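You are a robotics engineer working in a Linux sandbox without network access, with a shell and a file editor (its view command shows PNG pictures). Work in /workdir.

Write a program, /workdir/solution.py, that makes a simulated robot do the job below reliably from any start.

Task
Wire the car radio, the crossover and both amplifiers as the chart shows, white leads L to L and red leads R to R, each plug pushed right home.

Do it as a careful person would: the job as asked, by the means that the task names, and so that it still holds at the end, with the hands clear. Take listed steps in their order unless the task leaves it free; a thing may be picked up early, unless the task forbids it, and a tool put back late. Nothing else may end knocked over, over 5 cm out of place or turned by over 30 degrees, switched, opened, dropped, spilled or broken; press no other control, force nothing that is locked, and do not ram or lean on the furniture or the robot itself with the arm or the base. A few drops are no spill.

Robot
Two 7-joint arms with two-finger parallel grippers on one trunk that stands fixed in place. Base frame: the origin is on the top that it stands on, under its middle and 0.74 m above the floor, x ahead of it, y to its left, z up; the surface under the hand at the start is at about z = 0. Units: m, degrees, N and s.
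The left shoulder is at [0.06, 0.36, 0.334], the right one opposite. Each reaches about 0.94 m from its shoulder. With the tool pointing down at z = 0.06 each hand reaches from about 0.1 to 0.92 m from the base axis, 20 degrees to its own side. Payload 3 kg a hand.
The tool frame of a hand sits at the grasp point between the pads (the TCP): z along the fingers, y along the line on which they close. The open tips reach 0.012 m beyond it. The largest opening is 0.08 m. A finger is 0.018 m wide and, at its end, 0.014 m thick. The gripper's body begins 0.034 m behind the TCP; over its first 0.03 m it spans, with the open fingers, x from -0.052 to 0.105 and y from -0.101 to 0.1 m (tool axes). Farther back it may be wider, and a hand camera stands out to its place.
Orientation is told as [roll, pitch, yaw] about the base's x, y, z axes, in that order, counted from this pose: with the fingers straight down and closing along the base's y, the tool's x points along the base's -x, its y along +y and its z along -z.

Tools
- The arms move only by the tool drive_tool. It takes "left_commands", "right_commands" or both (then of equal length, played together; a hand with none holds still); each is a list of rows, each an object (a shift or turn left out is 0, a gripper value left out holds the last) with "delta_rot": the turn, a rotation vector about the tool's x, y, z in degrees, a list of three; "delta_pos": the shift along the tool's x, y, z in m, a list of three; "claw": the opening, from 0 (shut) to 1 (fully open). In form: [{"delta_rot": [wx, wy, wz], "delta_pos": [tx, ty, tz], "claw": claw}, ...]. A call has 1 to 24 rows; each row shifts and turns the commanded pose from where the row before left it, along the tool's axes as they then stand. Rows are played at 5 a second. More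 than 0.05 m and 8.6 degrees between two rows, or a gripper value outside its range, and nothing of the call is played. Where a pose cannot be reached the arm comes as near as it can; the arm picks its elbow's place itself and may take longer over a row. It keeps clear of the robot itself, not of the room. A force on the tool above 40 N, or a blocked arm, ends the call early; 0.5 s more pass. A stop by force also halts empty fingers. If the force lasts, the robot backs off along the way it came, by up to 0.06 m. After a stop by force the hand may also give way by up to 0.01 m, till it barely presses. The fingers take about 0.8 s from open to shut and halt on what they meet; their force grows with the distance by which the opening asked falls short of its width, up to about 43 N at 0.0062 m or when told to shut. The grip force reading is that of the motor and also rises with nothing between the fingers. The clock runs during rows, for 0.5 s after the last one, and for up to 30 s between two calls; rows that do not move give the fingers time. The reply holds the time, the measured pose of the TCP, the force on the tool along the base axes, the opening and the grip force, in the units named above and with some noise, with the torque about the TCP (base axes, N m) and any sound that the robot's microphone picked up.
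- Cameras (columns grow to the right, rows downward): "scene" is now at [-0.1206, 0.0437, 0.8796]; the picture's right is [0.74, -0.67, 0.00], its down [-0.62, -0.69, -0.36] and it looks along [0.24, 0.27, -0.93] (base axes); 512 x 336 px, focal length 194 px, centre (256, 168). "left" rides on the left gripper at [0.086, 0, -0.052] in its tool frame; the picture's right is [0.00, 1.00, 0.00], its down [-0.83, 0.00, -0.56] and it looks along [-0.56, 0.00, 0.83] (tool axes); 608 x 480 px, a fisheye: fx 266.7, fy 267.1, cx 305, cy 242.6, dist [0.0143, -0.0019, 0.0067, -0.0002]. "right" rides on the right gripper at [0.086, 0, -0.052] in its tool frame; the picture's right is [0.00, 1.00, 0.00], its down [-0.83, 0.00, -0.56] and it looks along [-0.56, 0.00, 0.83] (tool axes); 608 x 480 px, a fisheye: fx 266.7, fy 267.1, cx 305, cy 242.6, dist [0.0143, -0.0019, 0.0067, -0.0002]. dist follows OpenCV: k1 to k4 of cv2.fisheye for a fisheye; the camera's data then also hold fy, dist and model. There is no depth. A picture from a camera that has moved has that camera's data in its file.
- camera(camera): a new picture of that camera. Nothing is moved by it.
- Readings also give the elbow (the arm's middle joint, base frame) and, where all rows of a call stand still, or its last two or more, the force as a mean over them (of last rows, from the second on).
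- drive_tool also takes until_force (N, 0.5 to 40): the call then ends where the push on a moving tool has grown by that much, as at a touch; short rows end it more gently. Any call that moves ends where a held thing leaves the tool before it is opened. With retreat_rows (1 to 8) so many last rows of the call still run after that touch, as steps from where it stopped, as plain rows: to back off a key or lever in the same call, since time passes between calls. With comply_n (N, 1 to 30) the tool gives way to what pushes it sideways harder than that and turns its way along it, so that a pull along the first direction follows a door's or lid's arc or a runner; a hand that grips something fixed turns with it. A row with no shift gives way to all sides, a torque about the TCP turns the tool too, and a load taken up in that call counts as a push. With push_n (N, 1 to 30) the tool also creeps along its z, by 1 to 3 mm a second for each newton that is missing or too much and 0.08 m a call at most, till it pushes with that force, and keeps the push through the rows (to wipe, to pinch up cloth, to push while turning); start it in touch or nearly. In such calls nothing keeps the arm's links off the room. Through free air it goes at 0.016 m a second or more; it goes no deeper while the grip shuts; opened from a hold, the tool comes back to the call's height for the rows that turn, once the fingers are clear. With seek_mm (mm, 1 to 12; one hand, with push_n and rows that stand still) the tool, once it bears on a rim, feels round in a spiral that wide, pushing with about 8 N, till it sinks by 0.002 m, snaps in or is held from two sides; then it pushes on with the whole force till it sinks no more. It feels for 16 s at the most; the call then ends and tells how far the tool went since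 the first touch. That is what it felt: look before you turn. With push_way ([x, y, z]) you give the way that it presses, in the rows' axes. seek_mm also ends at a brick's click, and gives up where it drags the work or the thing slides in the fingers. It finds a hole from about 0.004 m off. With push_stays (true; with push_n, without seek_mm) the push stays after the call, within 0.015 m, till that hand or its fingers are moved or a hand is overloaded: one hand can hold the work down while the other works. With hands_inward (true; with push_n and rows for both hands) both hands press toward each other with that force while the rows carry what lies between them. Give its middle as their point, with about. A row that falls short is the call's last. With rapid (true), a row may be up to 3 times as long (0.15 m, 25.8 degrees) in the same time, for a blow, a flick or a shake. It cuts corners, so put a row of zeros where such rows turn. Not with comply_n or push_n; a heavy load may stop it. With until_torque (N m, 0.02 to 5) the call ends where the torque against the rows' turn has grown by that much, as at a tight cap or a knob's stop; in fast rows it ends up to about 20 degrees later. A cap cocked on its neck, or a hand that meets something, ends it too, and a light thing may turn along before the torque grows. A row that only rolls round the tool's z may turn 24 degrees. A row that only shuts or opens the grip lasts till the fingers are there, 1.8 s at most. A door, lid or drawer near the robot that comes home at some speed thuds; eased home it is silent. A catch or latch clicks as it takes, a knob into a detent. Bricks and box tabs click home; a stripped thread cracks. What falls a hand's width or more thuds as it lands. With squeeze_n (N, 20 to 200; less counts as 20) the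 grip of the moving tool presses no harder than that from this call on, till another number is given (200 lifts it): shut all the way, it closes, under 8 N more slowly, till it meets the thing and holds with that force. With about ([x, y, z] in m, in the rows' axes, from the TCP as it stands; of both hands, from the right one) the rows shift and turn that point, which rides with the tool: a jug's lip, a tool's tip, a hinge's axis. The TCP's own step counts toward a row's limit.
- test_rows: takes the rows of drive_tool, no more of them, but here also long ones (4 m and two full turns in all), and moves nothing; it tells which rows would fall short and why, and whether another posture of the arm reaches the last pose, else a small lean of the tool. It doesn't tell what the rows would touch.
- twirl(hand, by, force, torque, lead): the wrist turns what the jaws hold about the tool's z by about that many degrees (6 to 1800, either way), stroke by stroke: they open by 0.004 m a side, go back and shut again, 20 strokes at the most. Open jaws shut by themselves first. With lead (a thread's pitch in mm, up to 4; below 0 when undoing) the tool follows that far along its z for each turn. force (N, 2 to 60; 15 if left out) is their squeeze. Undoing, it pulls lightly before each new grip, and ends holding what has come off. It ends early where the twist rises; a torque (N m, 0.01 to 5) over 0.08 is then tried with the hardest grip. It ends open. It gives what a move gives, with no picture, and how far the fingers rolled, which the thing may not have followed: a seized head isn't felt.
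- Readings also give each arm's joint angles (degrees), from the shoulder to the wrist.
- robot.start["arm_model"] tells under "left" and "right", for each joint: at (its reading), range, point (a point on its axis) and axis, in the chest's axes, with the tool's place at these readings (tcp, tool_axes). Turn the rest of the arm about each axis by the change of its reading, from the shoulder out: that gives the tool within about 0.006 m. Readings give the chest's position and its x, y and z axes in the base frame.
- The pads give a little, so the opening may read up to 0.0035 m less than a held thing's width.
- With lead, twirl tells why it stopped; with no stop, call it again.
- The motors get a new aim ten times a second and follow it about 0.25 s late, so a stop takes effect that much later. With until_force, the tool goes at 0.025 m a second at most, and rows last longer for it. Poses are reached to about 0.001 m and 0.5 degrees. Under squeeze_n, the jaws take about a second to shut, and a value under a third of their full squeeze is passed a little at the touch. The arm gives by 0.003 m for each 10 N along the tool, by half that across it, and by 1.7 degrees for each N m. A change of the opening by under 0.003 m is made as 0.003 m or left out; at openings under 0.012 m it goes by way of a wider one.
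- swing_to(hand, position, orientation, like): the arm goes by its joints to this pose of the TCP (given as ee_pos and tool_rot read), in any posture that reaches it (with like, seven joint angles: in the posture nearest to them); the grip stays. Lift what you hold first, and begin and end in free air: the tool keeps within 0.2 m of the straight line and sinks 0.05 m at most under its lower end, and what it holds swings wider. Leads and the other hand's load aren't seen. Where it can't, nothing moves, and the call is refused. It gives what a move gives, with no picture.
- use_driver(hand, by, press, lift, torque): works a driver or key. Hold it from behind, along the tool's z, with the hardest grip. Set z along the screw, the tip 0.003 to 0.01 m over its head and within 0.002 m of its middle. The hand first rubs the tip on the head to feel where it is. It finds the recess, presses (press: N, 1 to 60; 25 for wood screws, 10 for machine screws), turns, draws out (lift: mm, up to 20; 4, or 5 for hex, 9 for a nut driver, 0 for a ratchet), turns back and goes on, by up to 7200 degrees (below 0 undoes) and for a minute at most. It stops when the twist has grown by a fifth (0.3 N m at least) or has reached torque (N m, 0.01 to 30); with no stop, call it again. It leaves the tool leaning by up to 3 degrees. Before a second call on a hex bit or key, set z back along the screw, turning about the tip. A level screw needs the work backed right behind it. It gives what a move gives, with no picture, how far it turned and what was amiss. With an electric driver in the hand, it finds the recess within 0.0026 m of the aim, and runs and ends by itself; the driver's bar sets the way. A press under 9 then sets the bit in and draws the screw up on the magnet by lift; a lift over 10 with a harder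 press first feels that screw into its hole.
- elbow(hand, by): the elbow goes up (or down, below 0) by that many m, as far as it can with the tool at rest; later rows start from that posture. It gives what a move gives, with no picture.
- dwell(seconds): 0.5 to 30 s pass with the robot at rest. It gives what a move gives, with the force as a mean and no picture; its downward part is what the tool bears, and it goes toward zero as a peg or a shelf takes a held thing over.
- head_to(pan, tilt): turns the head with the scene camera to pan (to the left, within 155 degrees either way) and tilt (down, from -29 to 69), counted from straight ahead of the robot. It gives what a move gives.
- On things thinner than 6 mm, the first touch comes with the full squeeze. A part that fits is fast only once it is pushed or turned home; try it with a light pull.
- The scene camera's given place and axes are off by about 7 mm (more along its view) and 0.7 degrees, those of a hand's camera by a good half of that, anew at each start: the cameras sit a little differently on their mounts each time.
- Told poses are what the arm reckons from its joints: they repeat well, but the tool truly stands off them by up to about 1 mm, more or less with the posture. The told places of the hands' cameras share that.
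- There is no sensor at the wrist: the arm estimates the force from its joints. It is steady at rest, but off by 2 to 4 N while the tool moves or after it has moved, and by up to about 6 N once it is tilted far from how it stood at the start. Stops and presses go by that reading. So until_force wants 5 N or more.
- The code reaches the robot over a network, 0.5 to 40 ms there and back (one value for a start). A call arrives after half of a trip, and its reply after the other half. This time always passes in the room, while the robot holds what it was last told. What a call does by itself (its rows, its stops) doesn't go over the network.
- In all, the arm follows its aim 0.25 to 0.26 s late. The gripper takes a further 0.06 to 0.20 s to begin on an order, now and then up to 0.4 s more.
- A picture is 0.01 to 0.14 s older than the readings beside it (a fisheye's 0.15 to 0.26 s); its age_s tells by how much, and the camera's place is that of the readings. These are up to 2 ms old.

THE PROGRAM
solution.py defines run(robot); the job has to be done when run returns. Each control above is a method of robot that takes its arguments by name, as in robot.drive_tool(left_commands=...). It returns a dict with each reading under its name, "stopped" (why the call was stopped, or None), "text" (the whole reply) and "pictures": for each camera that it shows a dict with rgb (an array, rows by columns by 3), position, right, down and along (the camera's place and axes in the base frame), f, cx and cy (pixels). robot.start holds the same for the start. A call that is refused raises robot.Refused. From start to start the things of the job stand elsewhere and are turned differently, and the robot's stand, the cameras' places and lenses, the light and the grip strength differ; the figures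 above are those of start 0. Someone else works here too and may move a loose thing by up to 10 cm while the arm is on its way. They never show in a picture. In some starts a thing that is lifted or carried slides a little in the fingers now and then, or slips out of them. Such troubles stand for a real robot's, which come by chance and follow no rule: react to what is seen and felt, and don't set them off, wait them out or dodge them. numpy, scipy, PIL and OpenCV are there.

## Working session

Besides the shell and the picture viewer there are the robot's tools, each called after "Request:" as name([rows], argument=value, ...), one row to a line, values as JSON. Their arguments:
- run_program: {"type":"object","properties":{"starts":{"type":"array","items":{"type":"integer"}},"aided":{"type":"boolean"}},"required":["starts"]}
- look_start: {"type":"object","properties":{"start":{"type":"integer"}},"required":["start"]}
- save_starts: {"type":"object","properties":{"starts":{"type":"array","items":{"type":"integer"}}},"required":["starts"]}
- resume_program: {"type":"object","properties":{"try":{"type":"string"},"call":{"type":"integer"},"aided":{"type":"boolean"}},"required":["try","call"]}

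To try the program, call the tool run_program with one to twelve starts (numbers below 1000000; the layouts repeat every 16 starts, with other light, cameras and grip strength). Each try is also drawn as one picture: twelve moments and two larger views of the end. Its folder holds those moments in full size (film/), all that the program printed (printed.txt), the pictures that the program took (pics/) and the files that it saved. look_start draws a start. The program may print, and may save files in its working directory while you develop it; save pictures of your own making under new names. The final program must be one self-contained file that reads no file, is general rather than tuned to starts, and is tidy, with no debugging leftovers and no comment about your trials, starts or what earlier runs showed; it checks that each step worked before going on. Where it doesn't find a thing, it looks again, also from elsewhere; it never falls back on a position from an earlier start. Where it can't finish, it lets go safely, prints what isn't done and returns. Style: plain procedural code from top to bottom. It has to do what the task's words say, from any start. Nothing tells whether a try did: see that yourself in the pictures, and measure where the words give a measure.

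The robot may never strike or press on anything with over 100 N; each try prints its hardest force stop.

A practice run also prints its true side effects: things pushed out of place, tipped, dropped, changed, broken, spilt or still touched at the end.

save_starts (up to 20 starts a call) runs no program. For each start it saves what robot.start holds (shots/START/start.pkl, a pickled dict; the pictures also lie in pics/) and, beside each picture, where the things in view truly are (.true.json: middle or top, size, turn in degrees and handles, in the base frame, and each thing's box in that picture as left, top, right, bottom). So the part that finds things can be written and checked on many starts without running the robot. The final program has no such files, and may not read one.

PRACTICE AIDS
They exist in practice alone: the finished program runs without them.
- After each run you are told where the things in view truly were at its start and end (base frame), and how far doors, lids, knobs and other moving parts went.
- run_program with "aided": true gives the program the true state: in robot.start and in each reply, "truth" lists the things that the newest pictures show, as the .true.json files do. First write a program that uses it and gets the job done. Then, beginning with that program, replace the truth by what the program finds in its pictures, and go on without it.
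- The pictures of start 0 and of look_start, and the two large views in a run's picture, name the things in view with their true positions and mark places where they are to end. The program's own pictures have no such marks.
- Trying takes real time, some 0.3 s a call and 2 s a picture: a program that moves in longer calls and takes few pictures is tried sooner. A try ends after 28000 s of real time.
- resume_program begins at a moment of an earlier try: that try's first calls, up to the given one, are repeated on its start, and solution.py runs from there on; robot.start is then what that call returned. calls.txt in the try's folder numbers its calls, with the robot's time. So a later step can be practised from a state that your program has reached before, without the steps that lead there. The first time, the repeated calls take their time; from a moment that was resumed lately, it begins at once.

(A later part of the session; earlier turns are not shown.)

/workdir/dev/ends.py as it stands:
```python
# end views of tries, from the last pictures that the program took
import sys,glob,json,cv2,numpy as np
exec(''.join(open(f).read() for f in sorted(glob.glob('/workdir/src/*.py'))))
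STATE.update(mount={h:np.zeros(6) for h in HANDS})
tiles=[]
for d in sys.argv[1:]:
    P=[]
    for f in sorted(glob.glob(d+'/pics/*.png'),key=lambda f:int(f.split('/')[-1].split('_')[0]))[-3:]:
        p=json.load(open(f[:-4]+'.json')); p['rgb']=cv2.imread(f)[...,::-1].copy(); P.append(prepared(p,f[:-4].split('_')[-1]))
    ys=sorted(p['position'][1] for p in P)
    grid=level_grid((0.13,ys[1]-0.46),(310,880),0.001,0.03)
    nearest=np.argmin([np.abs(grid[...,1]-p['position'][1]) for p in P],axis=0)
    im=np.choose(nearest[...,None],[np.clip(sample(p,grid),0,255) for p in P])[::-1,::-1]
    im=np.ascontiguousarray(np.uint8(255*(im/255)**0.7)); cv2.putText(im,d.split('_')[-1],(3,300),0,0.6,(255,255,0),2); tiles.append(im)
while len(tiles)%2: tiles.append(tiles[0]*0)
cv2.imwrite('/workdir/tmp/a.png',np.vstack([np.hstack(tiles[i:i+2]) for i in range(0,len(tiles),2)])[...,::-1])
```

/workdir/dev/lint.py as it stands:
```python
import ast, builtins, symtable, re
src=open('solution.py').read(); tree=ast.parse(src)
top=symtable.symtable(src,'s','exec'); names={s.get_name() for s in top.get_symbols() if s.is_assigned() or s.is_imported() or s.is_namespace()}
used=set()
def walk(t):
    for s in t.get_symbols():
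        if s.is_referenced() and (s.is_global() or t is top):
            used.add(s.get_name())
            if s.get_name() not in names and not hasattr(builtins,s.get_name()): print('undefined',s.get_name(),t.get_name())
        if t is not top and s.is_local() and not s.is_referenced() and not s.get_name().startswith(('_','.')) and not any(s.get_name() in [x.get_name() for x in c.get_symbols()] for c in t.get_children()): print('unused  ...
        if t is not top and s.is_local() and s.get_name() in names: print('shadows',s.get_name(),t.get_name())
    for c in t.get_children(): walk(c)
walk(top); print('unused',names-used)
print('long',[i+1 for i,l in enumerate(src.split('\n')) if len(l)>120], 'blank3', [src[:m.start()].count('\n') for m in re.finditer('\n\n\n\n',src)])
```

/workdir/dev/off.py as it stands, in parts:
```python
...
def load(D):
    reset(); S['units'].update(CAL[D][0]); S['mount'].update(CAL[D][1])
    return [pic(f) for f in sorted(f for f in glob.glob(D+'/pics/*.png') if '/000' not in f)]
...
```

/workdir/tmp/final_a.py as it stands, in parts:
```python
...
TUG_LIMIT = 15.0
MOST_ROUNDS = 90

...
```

View /workdir/tmp/a.png

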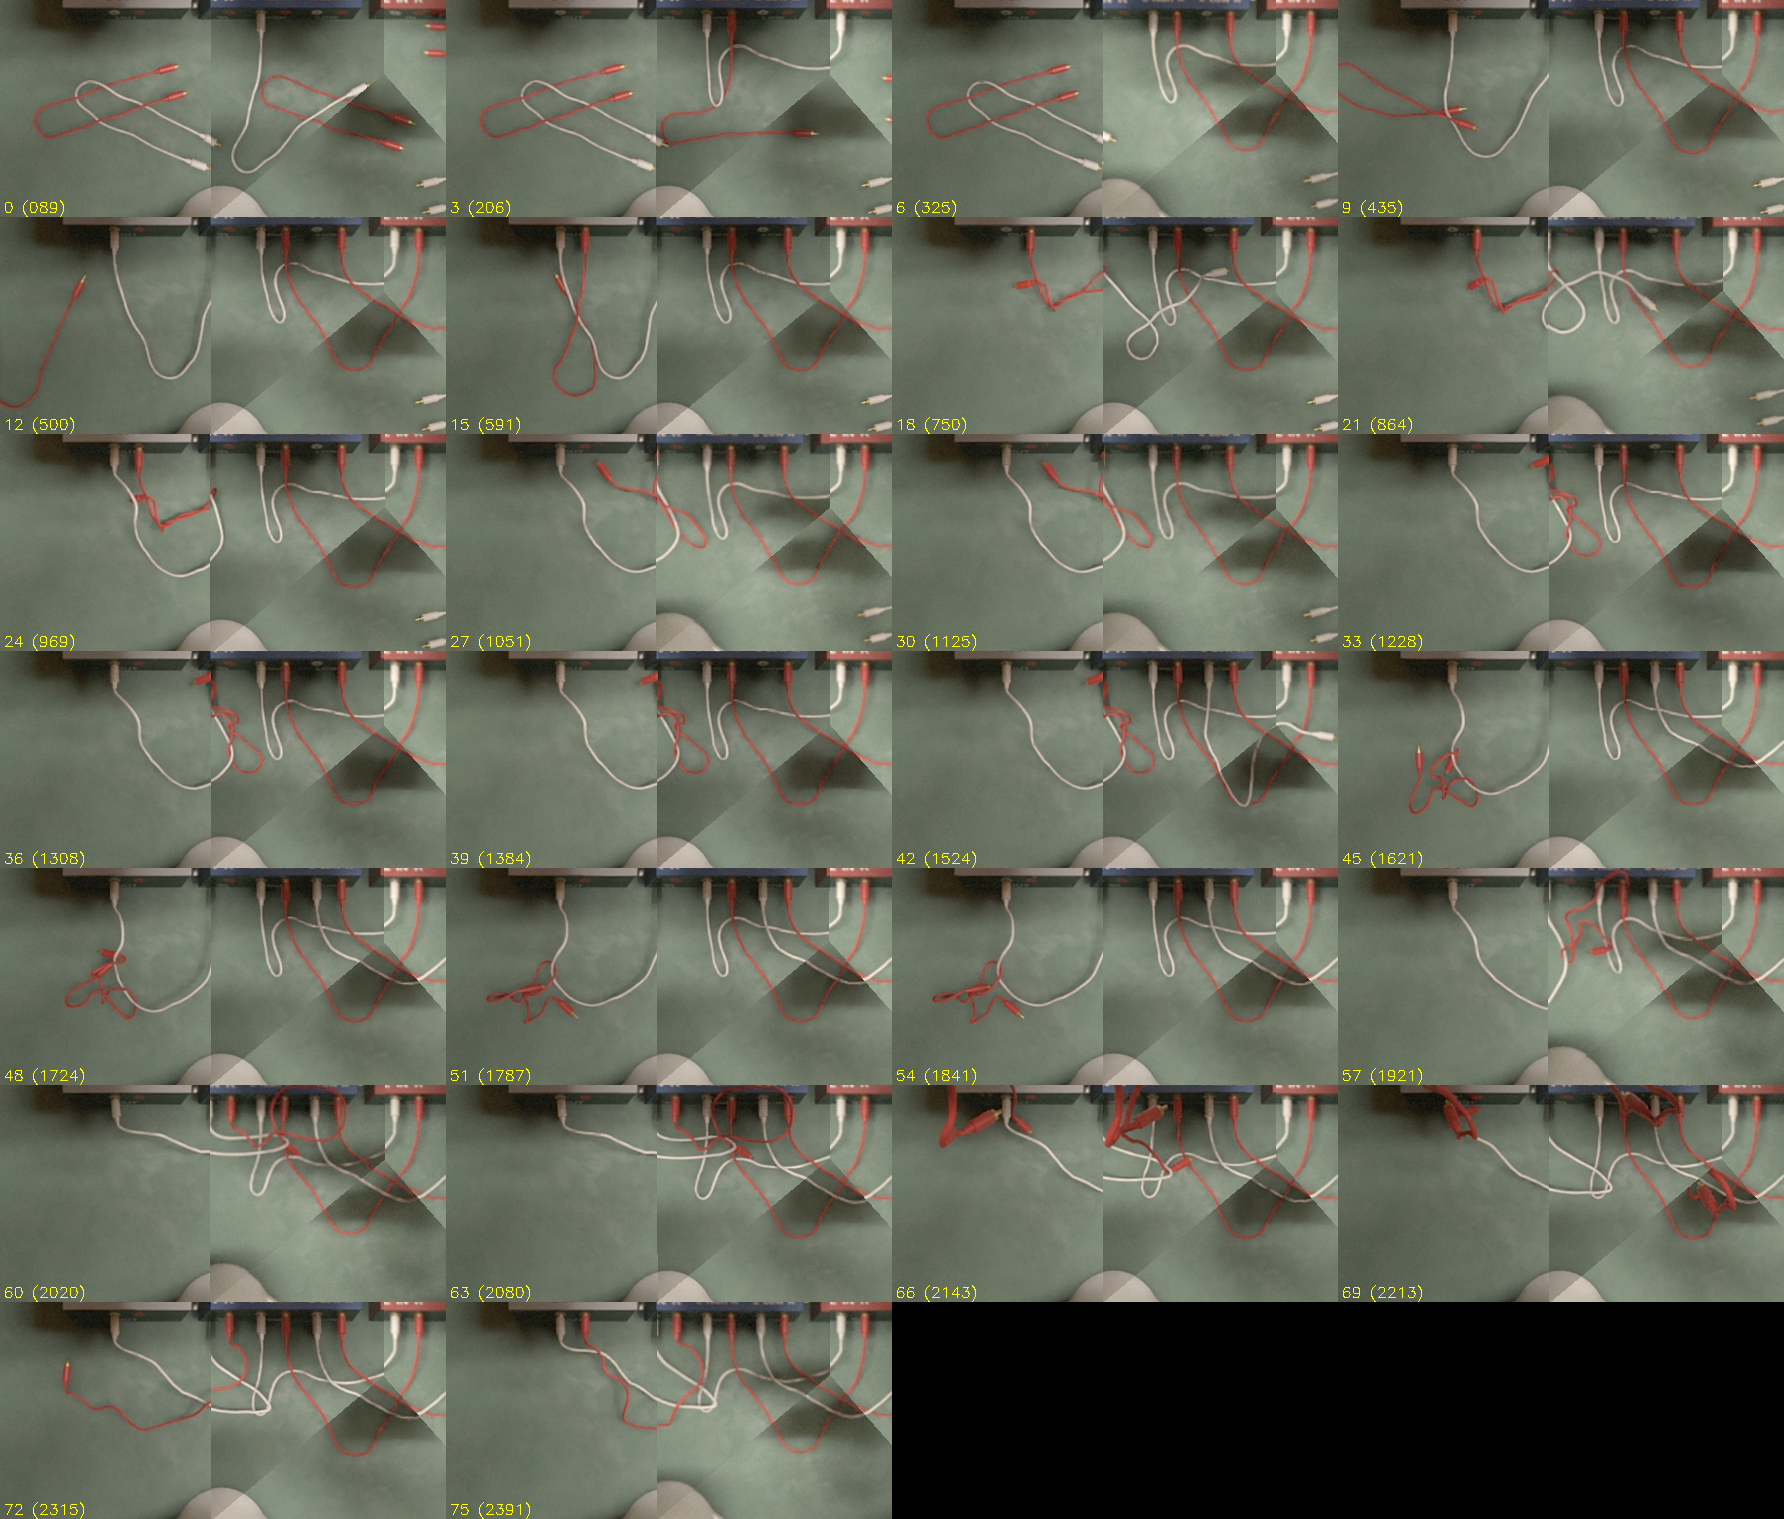

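```bash
cd /workdir && python3 dev/story.py runs/038_start125 9 21 1 0.2 0.80 1.0; python3 - <<'EOF'
import glob,json,numpy as np
d='/workdir/runs/038_start125'
F=sorted(glob.glob(d+'/pics/*.png'),key=lambda f:int(f.split('/')[-1].split('_')[0]))
for f in F:
    n=int(f.split('/')[-1].split('_')[0])
    if 430<n<800:
        j=json.load(open(f[:-4]+'.json'))
        if j['position'][2]<0.25:
            r=np.array(j['right']); print(f.split('/')[-1],np.round(j['position'],3),round(np.degrees(np.arctan2(r[1],r[0]))-90))
EOF
awk '$1>=570 && $1<=745' runs/038_start125/calls.txt | awk '{printf "%s:%s:%s ", $1,$2,substr($4,1,2)}'
```

```text
77 surveys
449_left.png [0.376 0.749 0.139] -131
476_left.png [0.172 0.654 0.192] 20
495_left.png [0.146 0.696 0.184] -6
514_left.png [0.09  0.754 0.139] -63
537_left.png [0.111 0.61  0.14 ] 80
565_left.png [0.236 0.642 0.142] -23
605_left.png [0.248 0.493 0.143] 27
632_left.png [0.327 0.432 0.143] 87
691_left.png [0.331 0.424 0.142] -264
764_left.png [0.357 0.441 0.16 ] -241
570:965.2:ca 571:967.2:sw 572:968.2:dw 573:968.2:ca 574:970.8:sw 575:971.8:dw 576:971.8:ca 577:977.9:te 578:981.4:dr 579:982.4:dw 580:982.4:ca 581:983.5:dr 582:985.9:dr 583:987.0:dr 584:998.5:dr 585:1001.0:dr 586:1001.9:dr 587:1002.7:dr 588:1003.6:dr 589:1004.7:dr 590:1005.8:dr 591:1007.0:dr 592:1008.1:dr 593:1009.2:dr 594:1009.9:dr 595:1011.0:dr 596:1011.9:dr 597:1012.6:dr 598:1021.2:dr 599:1022.1:dr 600:1023.2:dr 601:1024.4:dr 602:1025.5:dr 603:1026.6:dr 604:1027.3:dr 605:1028.4:dr 606:1029.3:dr 607:1030.0:dr 608:1035.4:dr 609:1036.3:dr 610:1037.4:dr 611:1038.5:dr 612:1039.7:dr 613:1040.8:dr 614:1041.5:dr 615:1042.6:dr 616:1052.6:dr 617:1055.9:dr 618:1056.8:dr 619:1058.7:dr 620:1060.4:sw 621:1063.7:dr 622:1066.0:sw 623:1067.1:dw 624:1067.1:ca 625:1069.3:sw 626:1070.3:dw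 627:1070.3:ca 628:1072.2:sw 629:1073.2:dw 630:1073.2:ca 631:1075.0:sw 632:1076.0:dw 633:1076.0:ca 634:1083.2:te 635:1086.9:dr 636:1088.0:dw 637:1088.0:ca 638:1089.1:dr 639:1091.4:dr 640:1092.7:dr 641:1093.7:dr 642:1094.8:dr 643:1095.9:dr 644:1097.0:dr 645:1098.1:dr 646:1099.2:dr 647:1100.3:dr 648:1101.5:dr 649:1102.6:dr 650:1103.7:dr 651:1104.4:dr 652:1116.0:dr 653:1118.6:dr 654:1119.5:dr 655:1120.2:dr 656:1121.1:dr 657:1122.2:dr 658:1123.3:dr 659:1124.5:dr 660:1125.6:dr 661:1126.7:dr 662:1127.8:dr 663:1128.9:dr 664:1129.6:dr 665:1130.8:dr 666:1131.7:dr 667:1132.4:dr 668:1139.1:dr 669:1140.0:dr 670:1141.1:dr 671:1142.2:dr 672:1143.4:dr 673:1144.5:dr 674:1145.2:dr 675:1146.5:dr 676:1147.4:dr 677:1148.1:dr 678:1155.0:dr 679:1155.9:dr 680:1157.0:dr 681:1158.1:dr 682:1159.2:dr 683:1160.3:dr 684:1161.1:dr 685:1162.4:dr 686:1172.6:dr 687:1175.8:dr 688:1176.8:dr 689:1178.7:dr 690:1181.1:sw 691:1184.0:dr 692:1187.0:sw 693:1188.0:dw 694:1188.0:ca 695:1189.6:sw 696:1190.6:dw 697:1190.6:ca 698:1192.7:sw 699:1193.7:dw 700:1193.7:ca 701:1195.8:sw 702:1196.8:dw 703:1196.8:ca 704:1204.6:sw 705:1204.6:te 706:1208.5:dr 707:1209.5:dw 708:1209.6:ca 709:1210.8:dr 710:1213.1:dr 711:1214.4:dr 712:1215.4:dr 713:1216.5:dr 714:1217.6:dr 715:1218.7:dr 716:1219.8:dr 717:1220.9:dr 718:1222.0:dr 719:1223.2:dr 720:1224.3:dr 721:1225.4:dr 722:1226.1:dr 723:1236.6:dr 724:1239.1:dr 725:1240.2:dr 726:1240.9:dr 727:1241.8:dr 728:1242.9:dr 729:1244.1:dr 730:1245.2:dr 731:1246.3:dr 732:1247.4:dr 733:1248.5:dr 734:1249.2:dr 735:1250.3:dr 736:1251.3:dr 737:1252.0:dr 738:1269.5:dr 739:1270.4:dr 740:1271.5:dr 741:1272.7:dr 742:1273.8:dr 743:1274.9:dr 744:1276.0:dr 745:1276.7:dr 
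```

View /workdir/tmp/a.png

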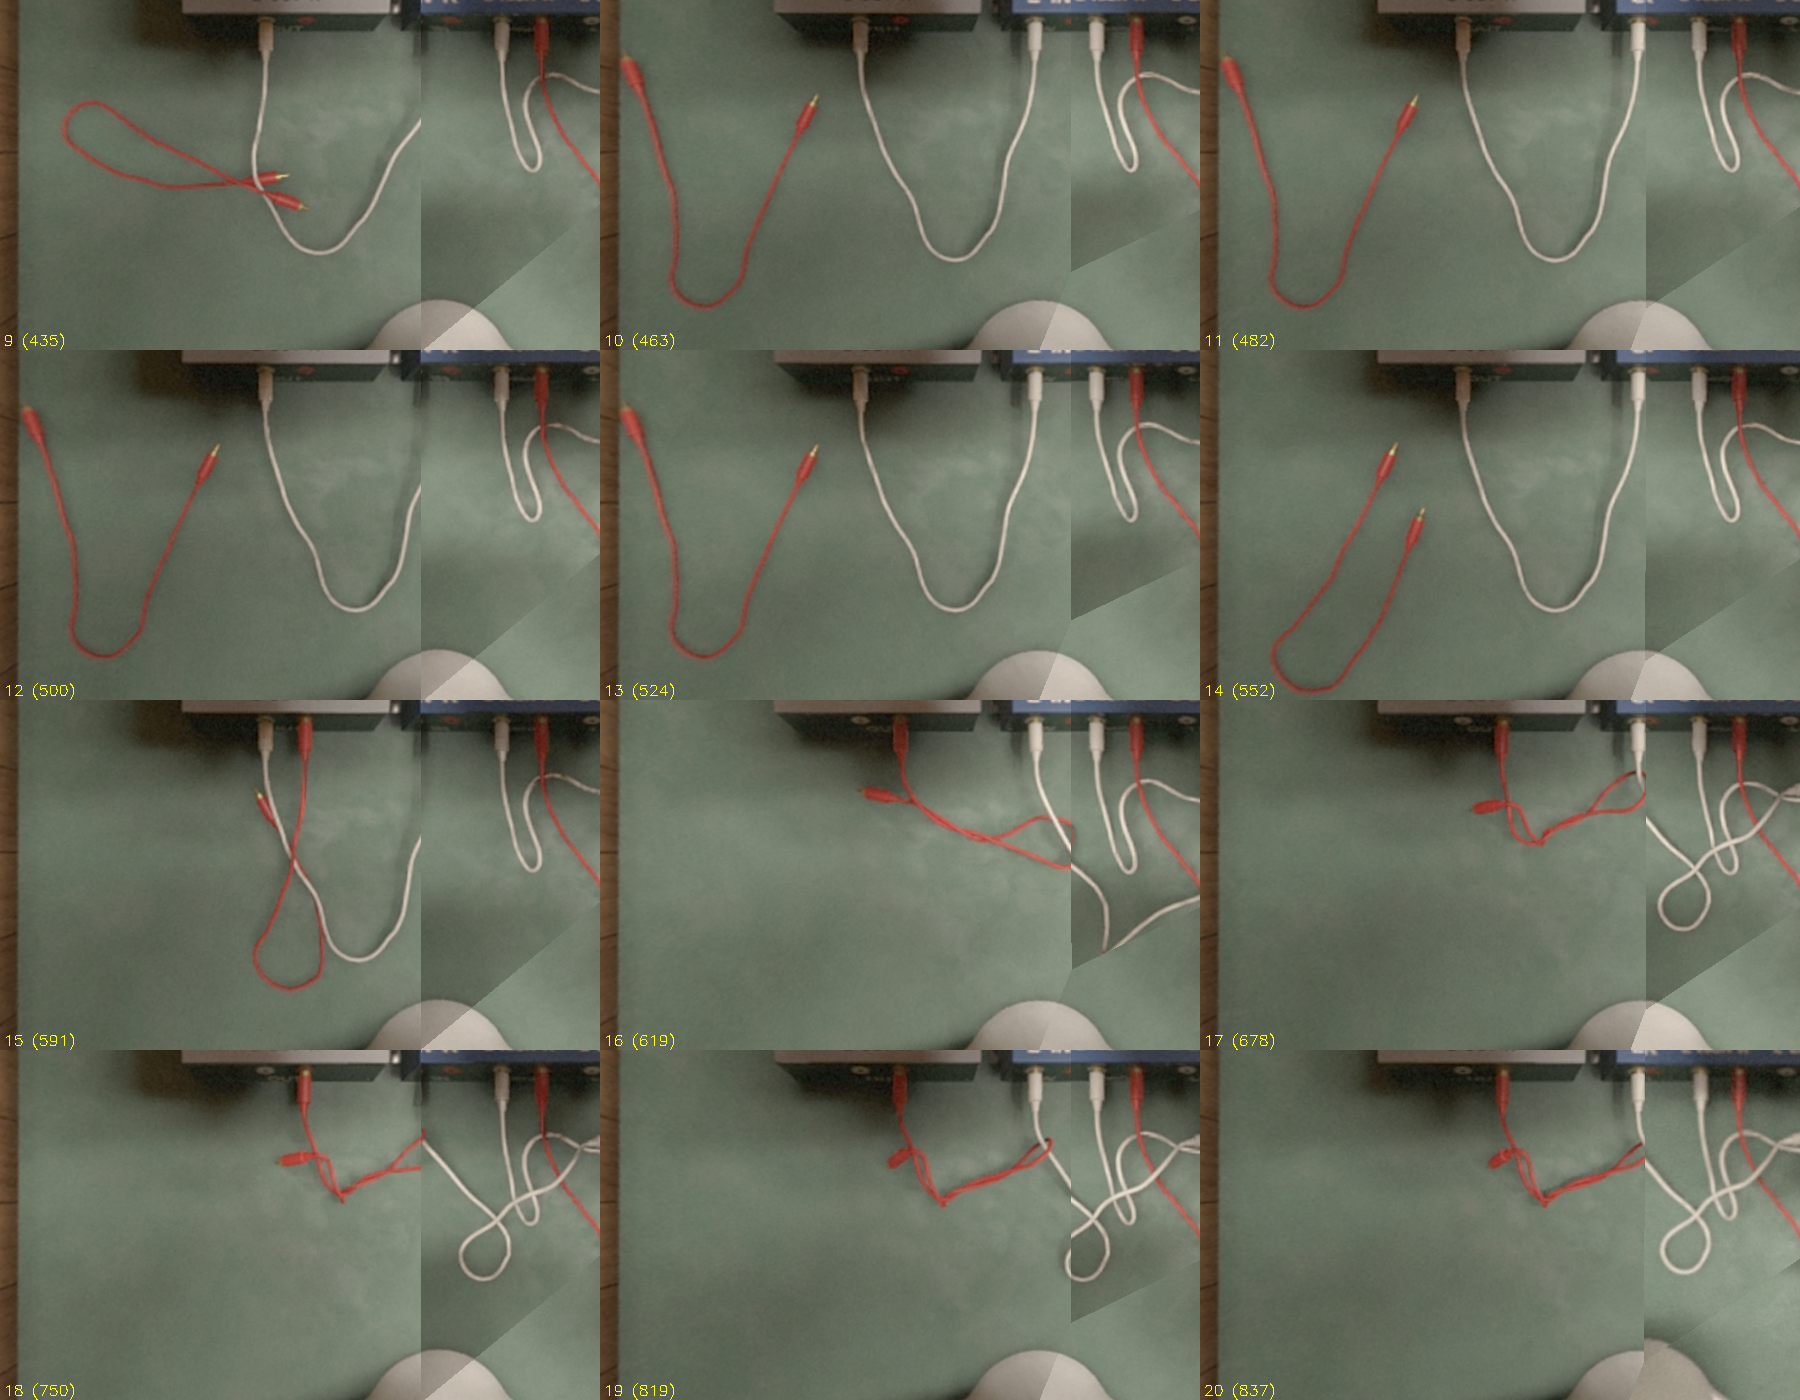

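```bash
cd /workdir && sed -i 's/^MOST_ROUNDS = 90/MOST_ROUNDS = 130/' src/10_head.py && dev/build.sh && python3 dev/lint.py | grep -v "unused local"; diff solution.py tmp/final_a.py; md5sum solution.py; cp solution.py tmp/final_b.py
```

```text
unused {'run'}
long [] blank3 []
69c69
< MOST_ROUNDS = 130
---
> MOST_ROUNDS = 90
71f0088eefcee7849810517187618380  solution.py
```

Request:
run_program(starts=[128,129,131,132,133,136,140,143])

```text
start 128: the program ran to its end; ended at 1713 s after 954 calls; force stops 1, the hardest at 40 N; side effects: none; picture: runs/039_start128/film.png
truly, at the start (base frame, m): white audio lead middle [0.225, 0.588, 0.003]; white plug middle [0.207, 0.458, 0.006], turned -9.0 degrees; white plug middle [0.251, 0.46, 0.006], turned -10.0 degrees; red audio lead middle [0.36, 0.463, 0.003]; red plug middle [0.347, 0.336, 0.006], turned -176.0 degrees; red plug middle [0.391, 0.334, 0.006], turned -7.0 degrees; white audio lead middle [0.323, 0.239, 0.003]; white plug middle [0.347, 0.11, 0.006], turned 8.0 degrees; white plug middle [0.388, 0.125, 0.006], turned 8.0 degrees; red audio lead middle [0.241, 0.311, 0.003]; red plug middle [0.177, 0.197, 0.006], turned 172.0 degrees; red plug middle [0.218, 0.182, 0.006], turned -32.0 degrees; white audio lead middle [0.144, -0.029, 0.004]; white plug middle [0.099, 0.092, 0.006], turned -124.0 degrees; white plug middle [0.142, 0.099, 0.006], turned 2.0 degrees; red audio lead middle [0.208, -0.098, 0.003]
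truly, at the end (base frame, m): white audio lead middle [0.263, 0.453, 0.015]; white plug middle [0.386, 0.532, 0.032], turned -105.0 degrees; white plug middle [0.386, 0.374, 0.032], turned 92.0 degrees; red audio lead middle [0.348, 0.363, 0.018]; red plug middle [0.386, 0.338, 0.032], turned -91.0 degrees; red plug middle [0.385, 0.496, 0.031], turned 84.0 degrees; white audio lead middle [0.339, 0.177, 0.033]; white plug middle [0.386, 0.292, 0.032], turned 90.0 degrees; white plug middle [0.386, 0.072, 0.032], turned 90.0 degrees; red audio lead middle [0.27, 0.147, 0.013]; red plug middle [0.386, 0.036, 0.032], turned 44.0 degrees; red plug middle [0.386, 0.256, 0.032], turned 30.0 degrees; white audio lead middle [0.291, 0.044, 0.017]; white plug middle [0.386, 0.21, 0.032], turned 95.0 degrees; white plug middle [0.386, -0.118, 0.032], turned 99.0 degrees; red audio lead middle [0.293, 0.01, 0.016]
All six leads are wired and every plug is home.

start 129: the program ran to its end; ended at 1989 s after 1035 calls; force stops 0; side effects: none; picture: runs/039_start129/film.png
truly, at the start (base frame, m): white audio lead middle [0.238, 0.452, 0.003]; red audio lead middle [0.287, 0.384, 0.003]; red plug middle [0.277, 0.25, 0.006], turned -154.0 degrees; red plug middle [0.317, 0.268, 0.006], turned 17.0 degrees; white audio lead middle [0.288, 0.136, 0.005]; white plug middle [0.301, 0.013, 0.006], turned -161.0 degrees; white plug middle [0.336, 0.009, 0.006], turned -162.0 degrees; red audio lead middle [0.225, 0.086, 0.003]; white audio lead middle [0.247, -0.291, 0.006]; red audio lead middle [0.29, -0.22, 0.003]; red plug middle [0.326, -0.094, 0.006], turned -15.0 degrees
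truly, at the end (base frame, m): white audio lead middle [0.318, 0.309, 0.015]; white plug middle [0.386, 0.274, 0.032], turned 90.0 degrees; white plug middle [0.386, 0.432, 0.032], turned -21.0 degrees; red audio lead middle [0.266, 0.334, 0.016]; red plug middle [0.386, 0.238, 0.032], turned 90.0 degrees; red plug middle [0.386, 0.396, 0.032], turned 60.0 degrees; white audio lead middle [0.28, 0.091, 0.012]; white plug middle [0.386, -0.028, 0.032], turned -85.0 degrees; white plug middle [0.386, 0.192, 0.032], turned -82.0 degrees; red audio lead middle [0.284, 0.077, 0.015]; red plug middle [0.386, -0.063, 0.032], turned -72.0 degrees; red plug middle [0.385, 0.157, 0.032], turned 80.0 degrees; white audio lead middle [0.319, -0.056, 0.027]; white plug middle [0.386, -0.217, 0.032], turned 84.0 degrees; white plug middle [0.386, 0.109, 0.032], turned 92.0 degrees; red audio lead middle [0.294, -0.092, 0.017]
All six leads are wired and every plug is home.

start 131: the program ran to its end; ended at 2243 s after 1237 calls; force stops 2, the hardest at 40 N; side effects: none; picture: runs/039_start131/film.png
truly, at the start (base frame, m): white audio lead middle [0.255, 0.327, 0.003]; white plug middle [0.167, 0.231, 0.006], turned -45.0 degrees; white plug middle [0.204, 0.207, 0.006], turned -45.0 degrees; red audio lead middle [0.356, 0.265, 0.003]; red plug middle [0.333, 0.139, 0.006], turned -175.0 degrees; red plug middle [0.378, 0.133, 0.006], turned -12.0 degrees; white audio lead middle [0.322, 0.104, 0.003]; white plug middle [0.309, -0.027, 0.006], turned -9.0 degrees; white plug middle [0.352, -0.023, 0.006], turned -6.0 degrees; red audio lead middle [0.226, 0.133, 0.003]; red plug middle [0.171, 0.014, 0.006], turned 177.0 degrees;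 red plug middle [0.214, 0.003, 0.006], turned -27.0 degrees; white audio lead middle [0.282, -0.383, 0.003]; white plug middle [0.197, -0.283, 0.006], turned 24.0 degrees; white plug middle [0.235, -0.26, 0.006], turned -76.0 degrees; red audio lead middle [0.348, -0.314, 0.003]
truly, at the end (base frame, m): white audio lead middle [0.373, 0.248, 0.041]; white plug middle [0.386, 0.332, 0.032], turned 89.0 degrees; white plug middle [0.386, 0.174, 0.032], turned 88.0 degrees; red audio lead middle [0.339, 0.235, 0.017]; red plug middle [0.386, 0.138, 0.032], turned 89.0 degrees; red plug middle [0.386, 0.296, 0.032], turned -112.0 degrees; white audio lead middle [0.27, -0.012, 0.015]; white plug middle [0.386, -0.128, 0.032], turned -80.0 degrees; white plug middle [0.386, 0.092, 0.032], turned -87.0 degrees; red audio lead middle [0.351, -0.042, 0.019]; red plug middle [0.386, 0.056, 0.032], turned -88.0 degrees; red plug middle [0.385, -0.163, 0.031], turned -106.0 degrees; white audio lead middle [0.336, -0.138, 0.036]; white plug middle [0.386, 0.01, 0.033], turned 92.0 degrees; white plug middle [0.386, -0.317, 0.032], turned -92.0 degrees; red audio lead middle [0.295, -0.187, 0.015]
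All six leads are wired and every plug is home.

start 132: the program ran to its end; ended at 2173 s after 1165 calls; force stops 2, the hardest at 40 N; side effects: none; picture: runs/039_start132/film.png
truly, at the start (base frame, m): white audio lead middle [0.237, 0.475, 0.003]; white plug middle [0.209, 0.347, 0.006], turned 92.0 degrees; white plug middle [0.253, 0.345, 0.006], turned -17.0 degrees; red audio lead middle [0.343, 0.454, 0.003]; red plug middle [0.341, 0.323, 0.006], turned -159.0 degrees; red plug middle [0.385, 0.33, 0.006], turned -3.0 degrees; white audio lead middle [0.297, 0.183, 0.003]; white plug middle [0.282, 0.053, 0.006], turned -9.0 degrees; white plug middle [0.326, 0.056, 0.006], turned -9.0 degrees; red audio lead middle [0.218, 0.29, 0.003]; red plug middle [0.201, 0.16, 0.006], turned -161.0 degrees; red plug middle [0.245, 0.162, 0.006], turned -14.0 degrees; white audio lead middle [0.205, -0.124, 0.003]; white plug middle [0.125, -0.021, 0.006], turned 26.0 degrees; red audio lead middle [0.226, -0.053, 0.003]; red plug middle [0.182, 0.071, 0.006], turned -174.0 degrees
truly, at the end (base frame, m): white audio lead middle [0.278, 0.453, 0.023]; white plug middle [0.386, 0.532, 0.032], turned 90.0 degrees; white plug middle [0.386, 0.374, 0.032], turned 90.0 degrees; red audio lead middle [0.262, 0.419, 0.015]; red plug middle [0.386, 0.338, 0.032], turned -48.0 degrees; red plug middle [0.385, 0.496, 0.032], turned -39.0 degrees; white audio lead middle [0.341, 0.145, 0.039]; white plug middle [0.386, 0.292, 0.032], turned -91.0 degrees; white plug middle [0.386, 0.073, 0.032], turned -92.0 degrees; red audio lead middle [0.269, 0.151, 0.014]; red plug middle [0.386, 0.036, 0.032], turned -25.0 degrees; red plug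 middle [0.386, 0.256, 0.031], turned -75.0 degrees; white audio lead middle [0.333, 0.049, 0.033]; white plug middle [0.386, -0.117, 0.032], turned -127.0 degrees; white plug middle [0.386, 0.21, 0.032], turned 91.0 degrees; red audio lead middle [0.297, 0.007, 0.014]
All six leads are wired and every plug is home.

start 133: the program ran to its end; ended at 1197 s after 657 calls; force stops 0; side effects: none; picture: runs/039_start133/film.png
truly, at the start (base frame, m): white audio lead middle [0.21, 0.288, 0.003]; red audio lead middle [0.327, 0.36, 0.003]; red plug middle [0.338, 0.23, 0.006], turned -17.0 degrees; white audio lead middle [0.367, 0.089, 0.003]; white plug middle [0.349, -0.038, 0.006], turned -11.0 degrees; white plug middle [0.393, -0.041, 0.006], turned -11.0 degrees; red audio lead middle [0.115, 0.066, 0.003]; white audio lead middle [0.218, -0.293, 0.003]; red audio lead middle [0.302, -0.376, 0.003]
truly, at the end (base frame, m): white audio lead middle [0.303, 0.279, 0.015]; white plug middle [0.386, 0.174, 0.032], turned -68.0 degrees; white plug middle [0.386, 0.332, 0.032], turned 91.0 degrees; red audio lead middle [0.318, 0.258, 0.02]; red plug middle [0.386, 0.138, 0.032], turned 89.0 degrees; red plug middle [0.386, 0.296, 0.032], turned -91.0 degrees; white audio lead middle [0.27, -0.015, 0.013]; white plug middle [0.386, -0.128, 0.032], turned -88.0 degrees; white plug middle [0.386, 0.092, 0.032], turned -89.0 degrees; red audio lead middle [0.268, -0.059, 0.016]; red plug middle [0.386, -0.164, 0.032], turned 88.0 degrees; red plug middle [0.386, 0.056, 0.032], turned -86.0 degrees; white audio lead middle [0.292, -0.154, 0.019]; white plug middle [0.386, 0.01, 0.032], turned -89.0 degrees; white plug middle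 [0.386, -0.318, 0.032], turned 168.0 degrees; red audio lead middle [0.293, -0.188, 0.018]
All six leads are wired and every plug is home.

start 136: the program ran to its end; ended at 1838 s after 1048 calls; force stops 0; side effects: none; picture: runs/039_start136/film.png
truly, at the start (base frame, m): white audio lead middle [0.178, 0.563, 0.003]; white plug middle [0.203, 0.435, 0.006], turned 9.0 degrees; white plug middle [0.244, 0.45, 0.006], turned 9.0 degrees; red audio lead middle [0.361, 0.459, 0.003]; red plug middle [0.346, 0.331, 0.006], turned -179.0 degrees; red plug middle [0.39, 0.329, 0.006], turned -8.0 degrees; white audio lead middle [0.336, 0.265, 0.003]; white plug middle [0.336, 0.15, 0.006], turned -63.0 degrees; white plug middle [0.379, 0.14, 0.006], turned -23.0 degrees; red audio lead middle [0.247, 0.306, 0.003]; red plug middle [0.173, 0.197, 0.006], turned 169.0 degrees; red plug middle [0.213, 0.179, 0.006], turned -39.0 degrees; white audio lead middle [0.131, -0.115, 0.003]; red audio lead middle [0.381, -0.119, 0.003]; red plug middle [0.347, -0.01, 0.006], turned -133.0 degrees; red plug middle [0.383, 0.016, 0.006], turned 17.0 degrees
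truly, at the end (base frame, m): white audio lead middle [0.264, 0.454, 0.021]; white plug middle [0.386, 0.532, 0.032], turned 89.0 degrees; white plug middle [0.386, 0.374, 0.032], turned 90.0 degrees; red audio lead middle [0.263, 0.414, 0.012]; red plug middle [0.386, 0.338, 0.031], turned -23.0 degrees; red plug middle [0.386, 0.496, 0.032], turned -68.0 degrees; white audio lead middle [0.297, 0.177, 0.024]; white plug middle [0.386, 0.072, 0.032], turned 91.0 degrees; white plug middle [0.386, 0.292, 0.032], turned 91.0 degrees; red audio lead middle [0.271, 0.148, 0.013]; red plug middle [0.386, 0.036, 0.032], turned 7.0 degrees; red plug middle [0.386, 0.256, 0.031], turned -77.0 degrees; white audio lead middle [0.293, 0.046, 0.015]; white plug middle [0.386, 0.21, 0.032], turned 91.0 degrees; white plug middle [0.386, -0.118, 0.032], turned -96.0 degrees; red audio lead middle [0.294, 0.017, 0.017]
All six leads are wired and every plug is home.

start 140: the program ran to its end; ended at 2049 s after 1079 calls; force stops 0; side effects: none; picture: runs/039_start140/film.png
truly, at the start (base frame, m): white audio lead middle [0.244, 0.485, 0.004]; white plug middle [0.185, 0.366, 0.006], turned 159.0 degrees; white plug middle [0.226, 0.358, 0.006], turned 166.0 degrees; red audio lead middle [0.279, 0.496, 0.004]; red plug middle [0.275, 0.369, 0.006], turned 178.0 degrees; red plug middle [0.319, 0.367, 0.006], turned 2.0 degrees; white audio lead middle [0.439, 0.209, 0.045]; white plug middle [0.352, 0.145, 0.006], turned 145.0 degrees; white plug middle [0.386, 0.118, 0.006], turned -52.0 degrees; red audio lead middle [0.199, 0.223, 0.003]; red plug middle [0.176, 0.094, 0.006], turned -32.0 degrees; white audio lead middle [0.1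, -0.09, 0.003]; red audio lead middle [0.324, -0.207, 0.003]; red plug middle [0.341, -0.078, 0.006], turned 165.0 degrees; red plug middle [0.383, -0.091, 0.006], turned -28.0 degrees
truly, at the end (base frame, m): white audio lead middle [0.263, 0.45, 0.016]; white plug middle [0.386, 0.532, 0.032], turned -91.0 degrees; white plug middle [0.386, 0.374, 0.032], turned -100.0 degrees; red audio lead middle [0.329, 0.101, 0.023]; red plug middle [0.386, 0.256, 0.032], turned 90.0 degrees; red plug middle [0.385, 0.036, 0.032], turned 90.0 degrees; white audio lead middle [0.293, 0.054, 0.018]; white plug middle [0.386, -0.117, 0.032], turned 20.0 degrees; white plug middle [0.386, 0.209, 0.032], turned -88.0 degrees; red audio lead middle [0.28, 0.411, 0.023]; red plug middle [0.386, 0.338, 0.032], turned -57.0 degrees; red plug middle [0.386, 0.496, 0.032], turned 88.0 degrees; white audio lead middle [0.271, 0.182, 0.015]; white plug middle [0.386, 0.292, 0.032], turned 108.0 degrees; white plug middle [0.386, 0.072, 0.032], turned -100.0 degrees; red audio lead middle [0.306, 0.03, 0.02]
All six leads are wired and every plug is home.

start 143: the program ran to its end; ended at 1514 s after 879 calls; force stops 1, the hardest at 40 N; side effects: none; picture: runs/039_start143/film.png
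truly, at the start (base frame, m): white audio lead middle [0.176, 0.542, 0.003]; white plug middle [0.22, 0.418, 0.006], turned 18.0 degrees; white plug middle [0.258, 0.44, 0.006], turned 17.0 degrees; red audio lead middle [0.378, 0.557, 0.003]; red plug middle [0.335, 0.446, 0.006], turned 155.0 degrees; red plug middle [0.372, 0.423, 0.006], turned -38.0 degrees; white audio lead middle [0.344, 0.326, 0.004]; white plug middle [0.342, 0.196, 0.006], turned 119.0 degrees; white plug middle [0.387, 0.202, 0.006], turned -13.0 degrees; red audio lead middle [0.335, 0.176, 0.003]; red plug middle [0.319, 0.046, 0.006], turned -160.0 degrees; red plug middle [0.363, 0.048, 0.006], turned -14.0 degrees; white audio lead middle [0.139, -0.114, 0.003]; white plug middle [0.187, 0.008, 0.006], turned -43.0 degrees; red audio lead middle [0.262, -0.168, 0.003]; red plug middle [0.314, -0.048, 0.006], turned 149.0 degrees
truly, at the end (base frame, m): white audio lead middle [0.278, 0.44, 0.027]; white plug middle [0.386, 0.374, 0.031], turned -89.0 degrees; white plug middle [0.386, 0.532, 0.031], turned -94.0 degrees; red audio lead middle [0.264, 0.404, 0.017]; red plug middle [0.386, 0.338, 0.032], turned 71.0 degrees; red plug middle [0.386, 0.496, 0.032], turned -95.0 degrees; white audio lead middle [0.276, 0.17, 0.017]; white plug middle [0.386, 0.072, 0.032], turned 85.0 degrees; white plug middle [0.386, 0.292, 0.032], turned -105.0 degrees; red audio lead middle [0.271, 0.148, 0.016]; red plug middle [0.386, 0.036, 0.032], turned 66.0 degrees; red plug middle [0.386, 0.256, 0.032], turned -79.0 degrees; white audio lead middle [0.296, 0.042, 0.023]; white plug middle [0.386, -0.118, 0.032], turned 90.0 degrees; white plug middle [0.386, 0.21, 0.032], turned 79.0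 degrees; red audio lead middle [0.294, 0.009, 0.018]
All six leads are wired and every plug is home.
```

```bash
cd /workdir; python3 dev/ends.py runs/039_*
```

```text
(no output)
```

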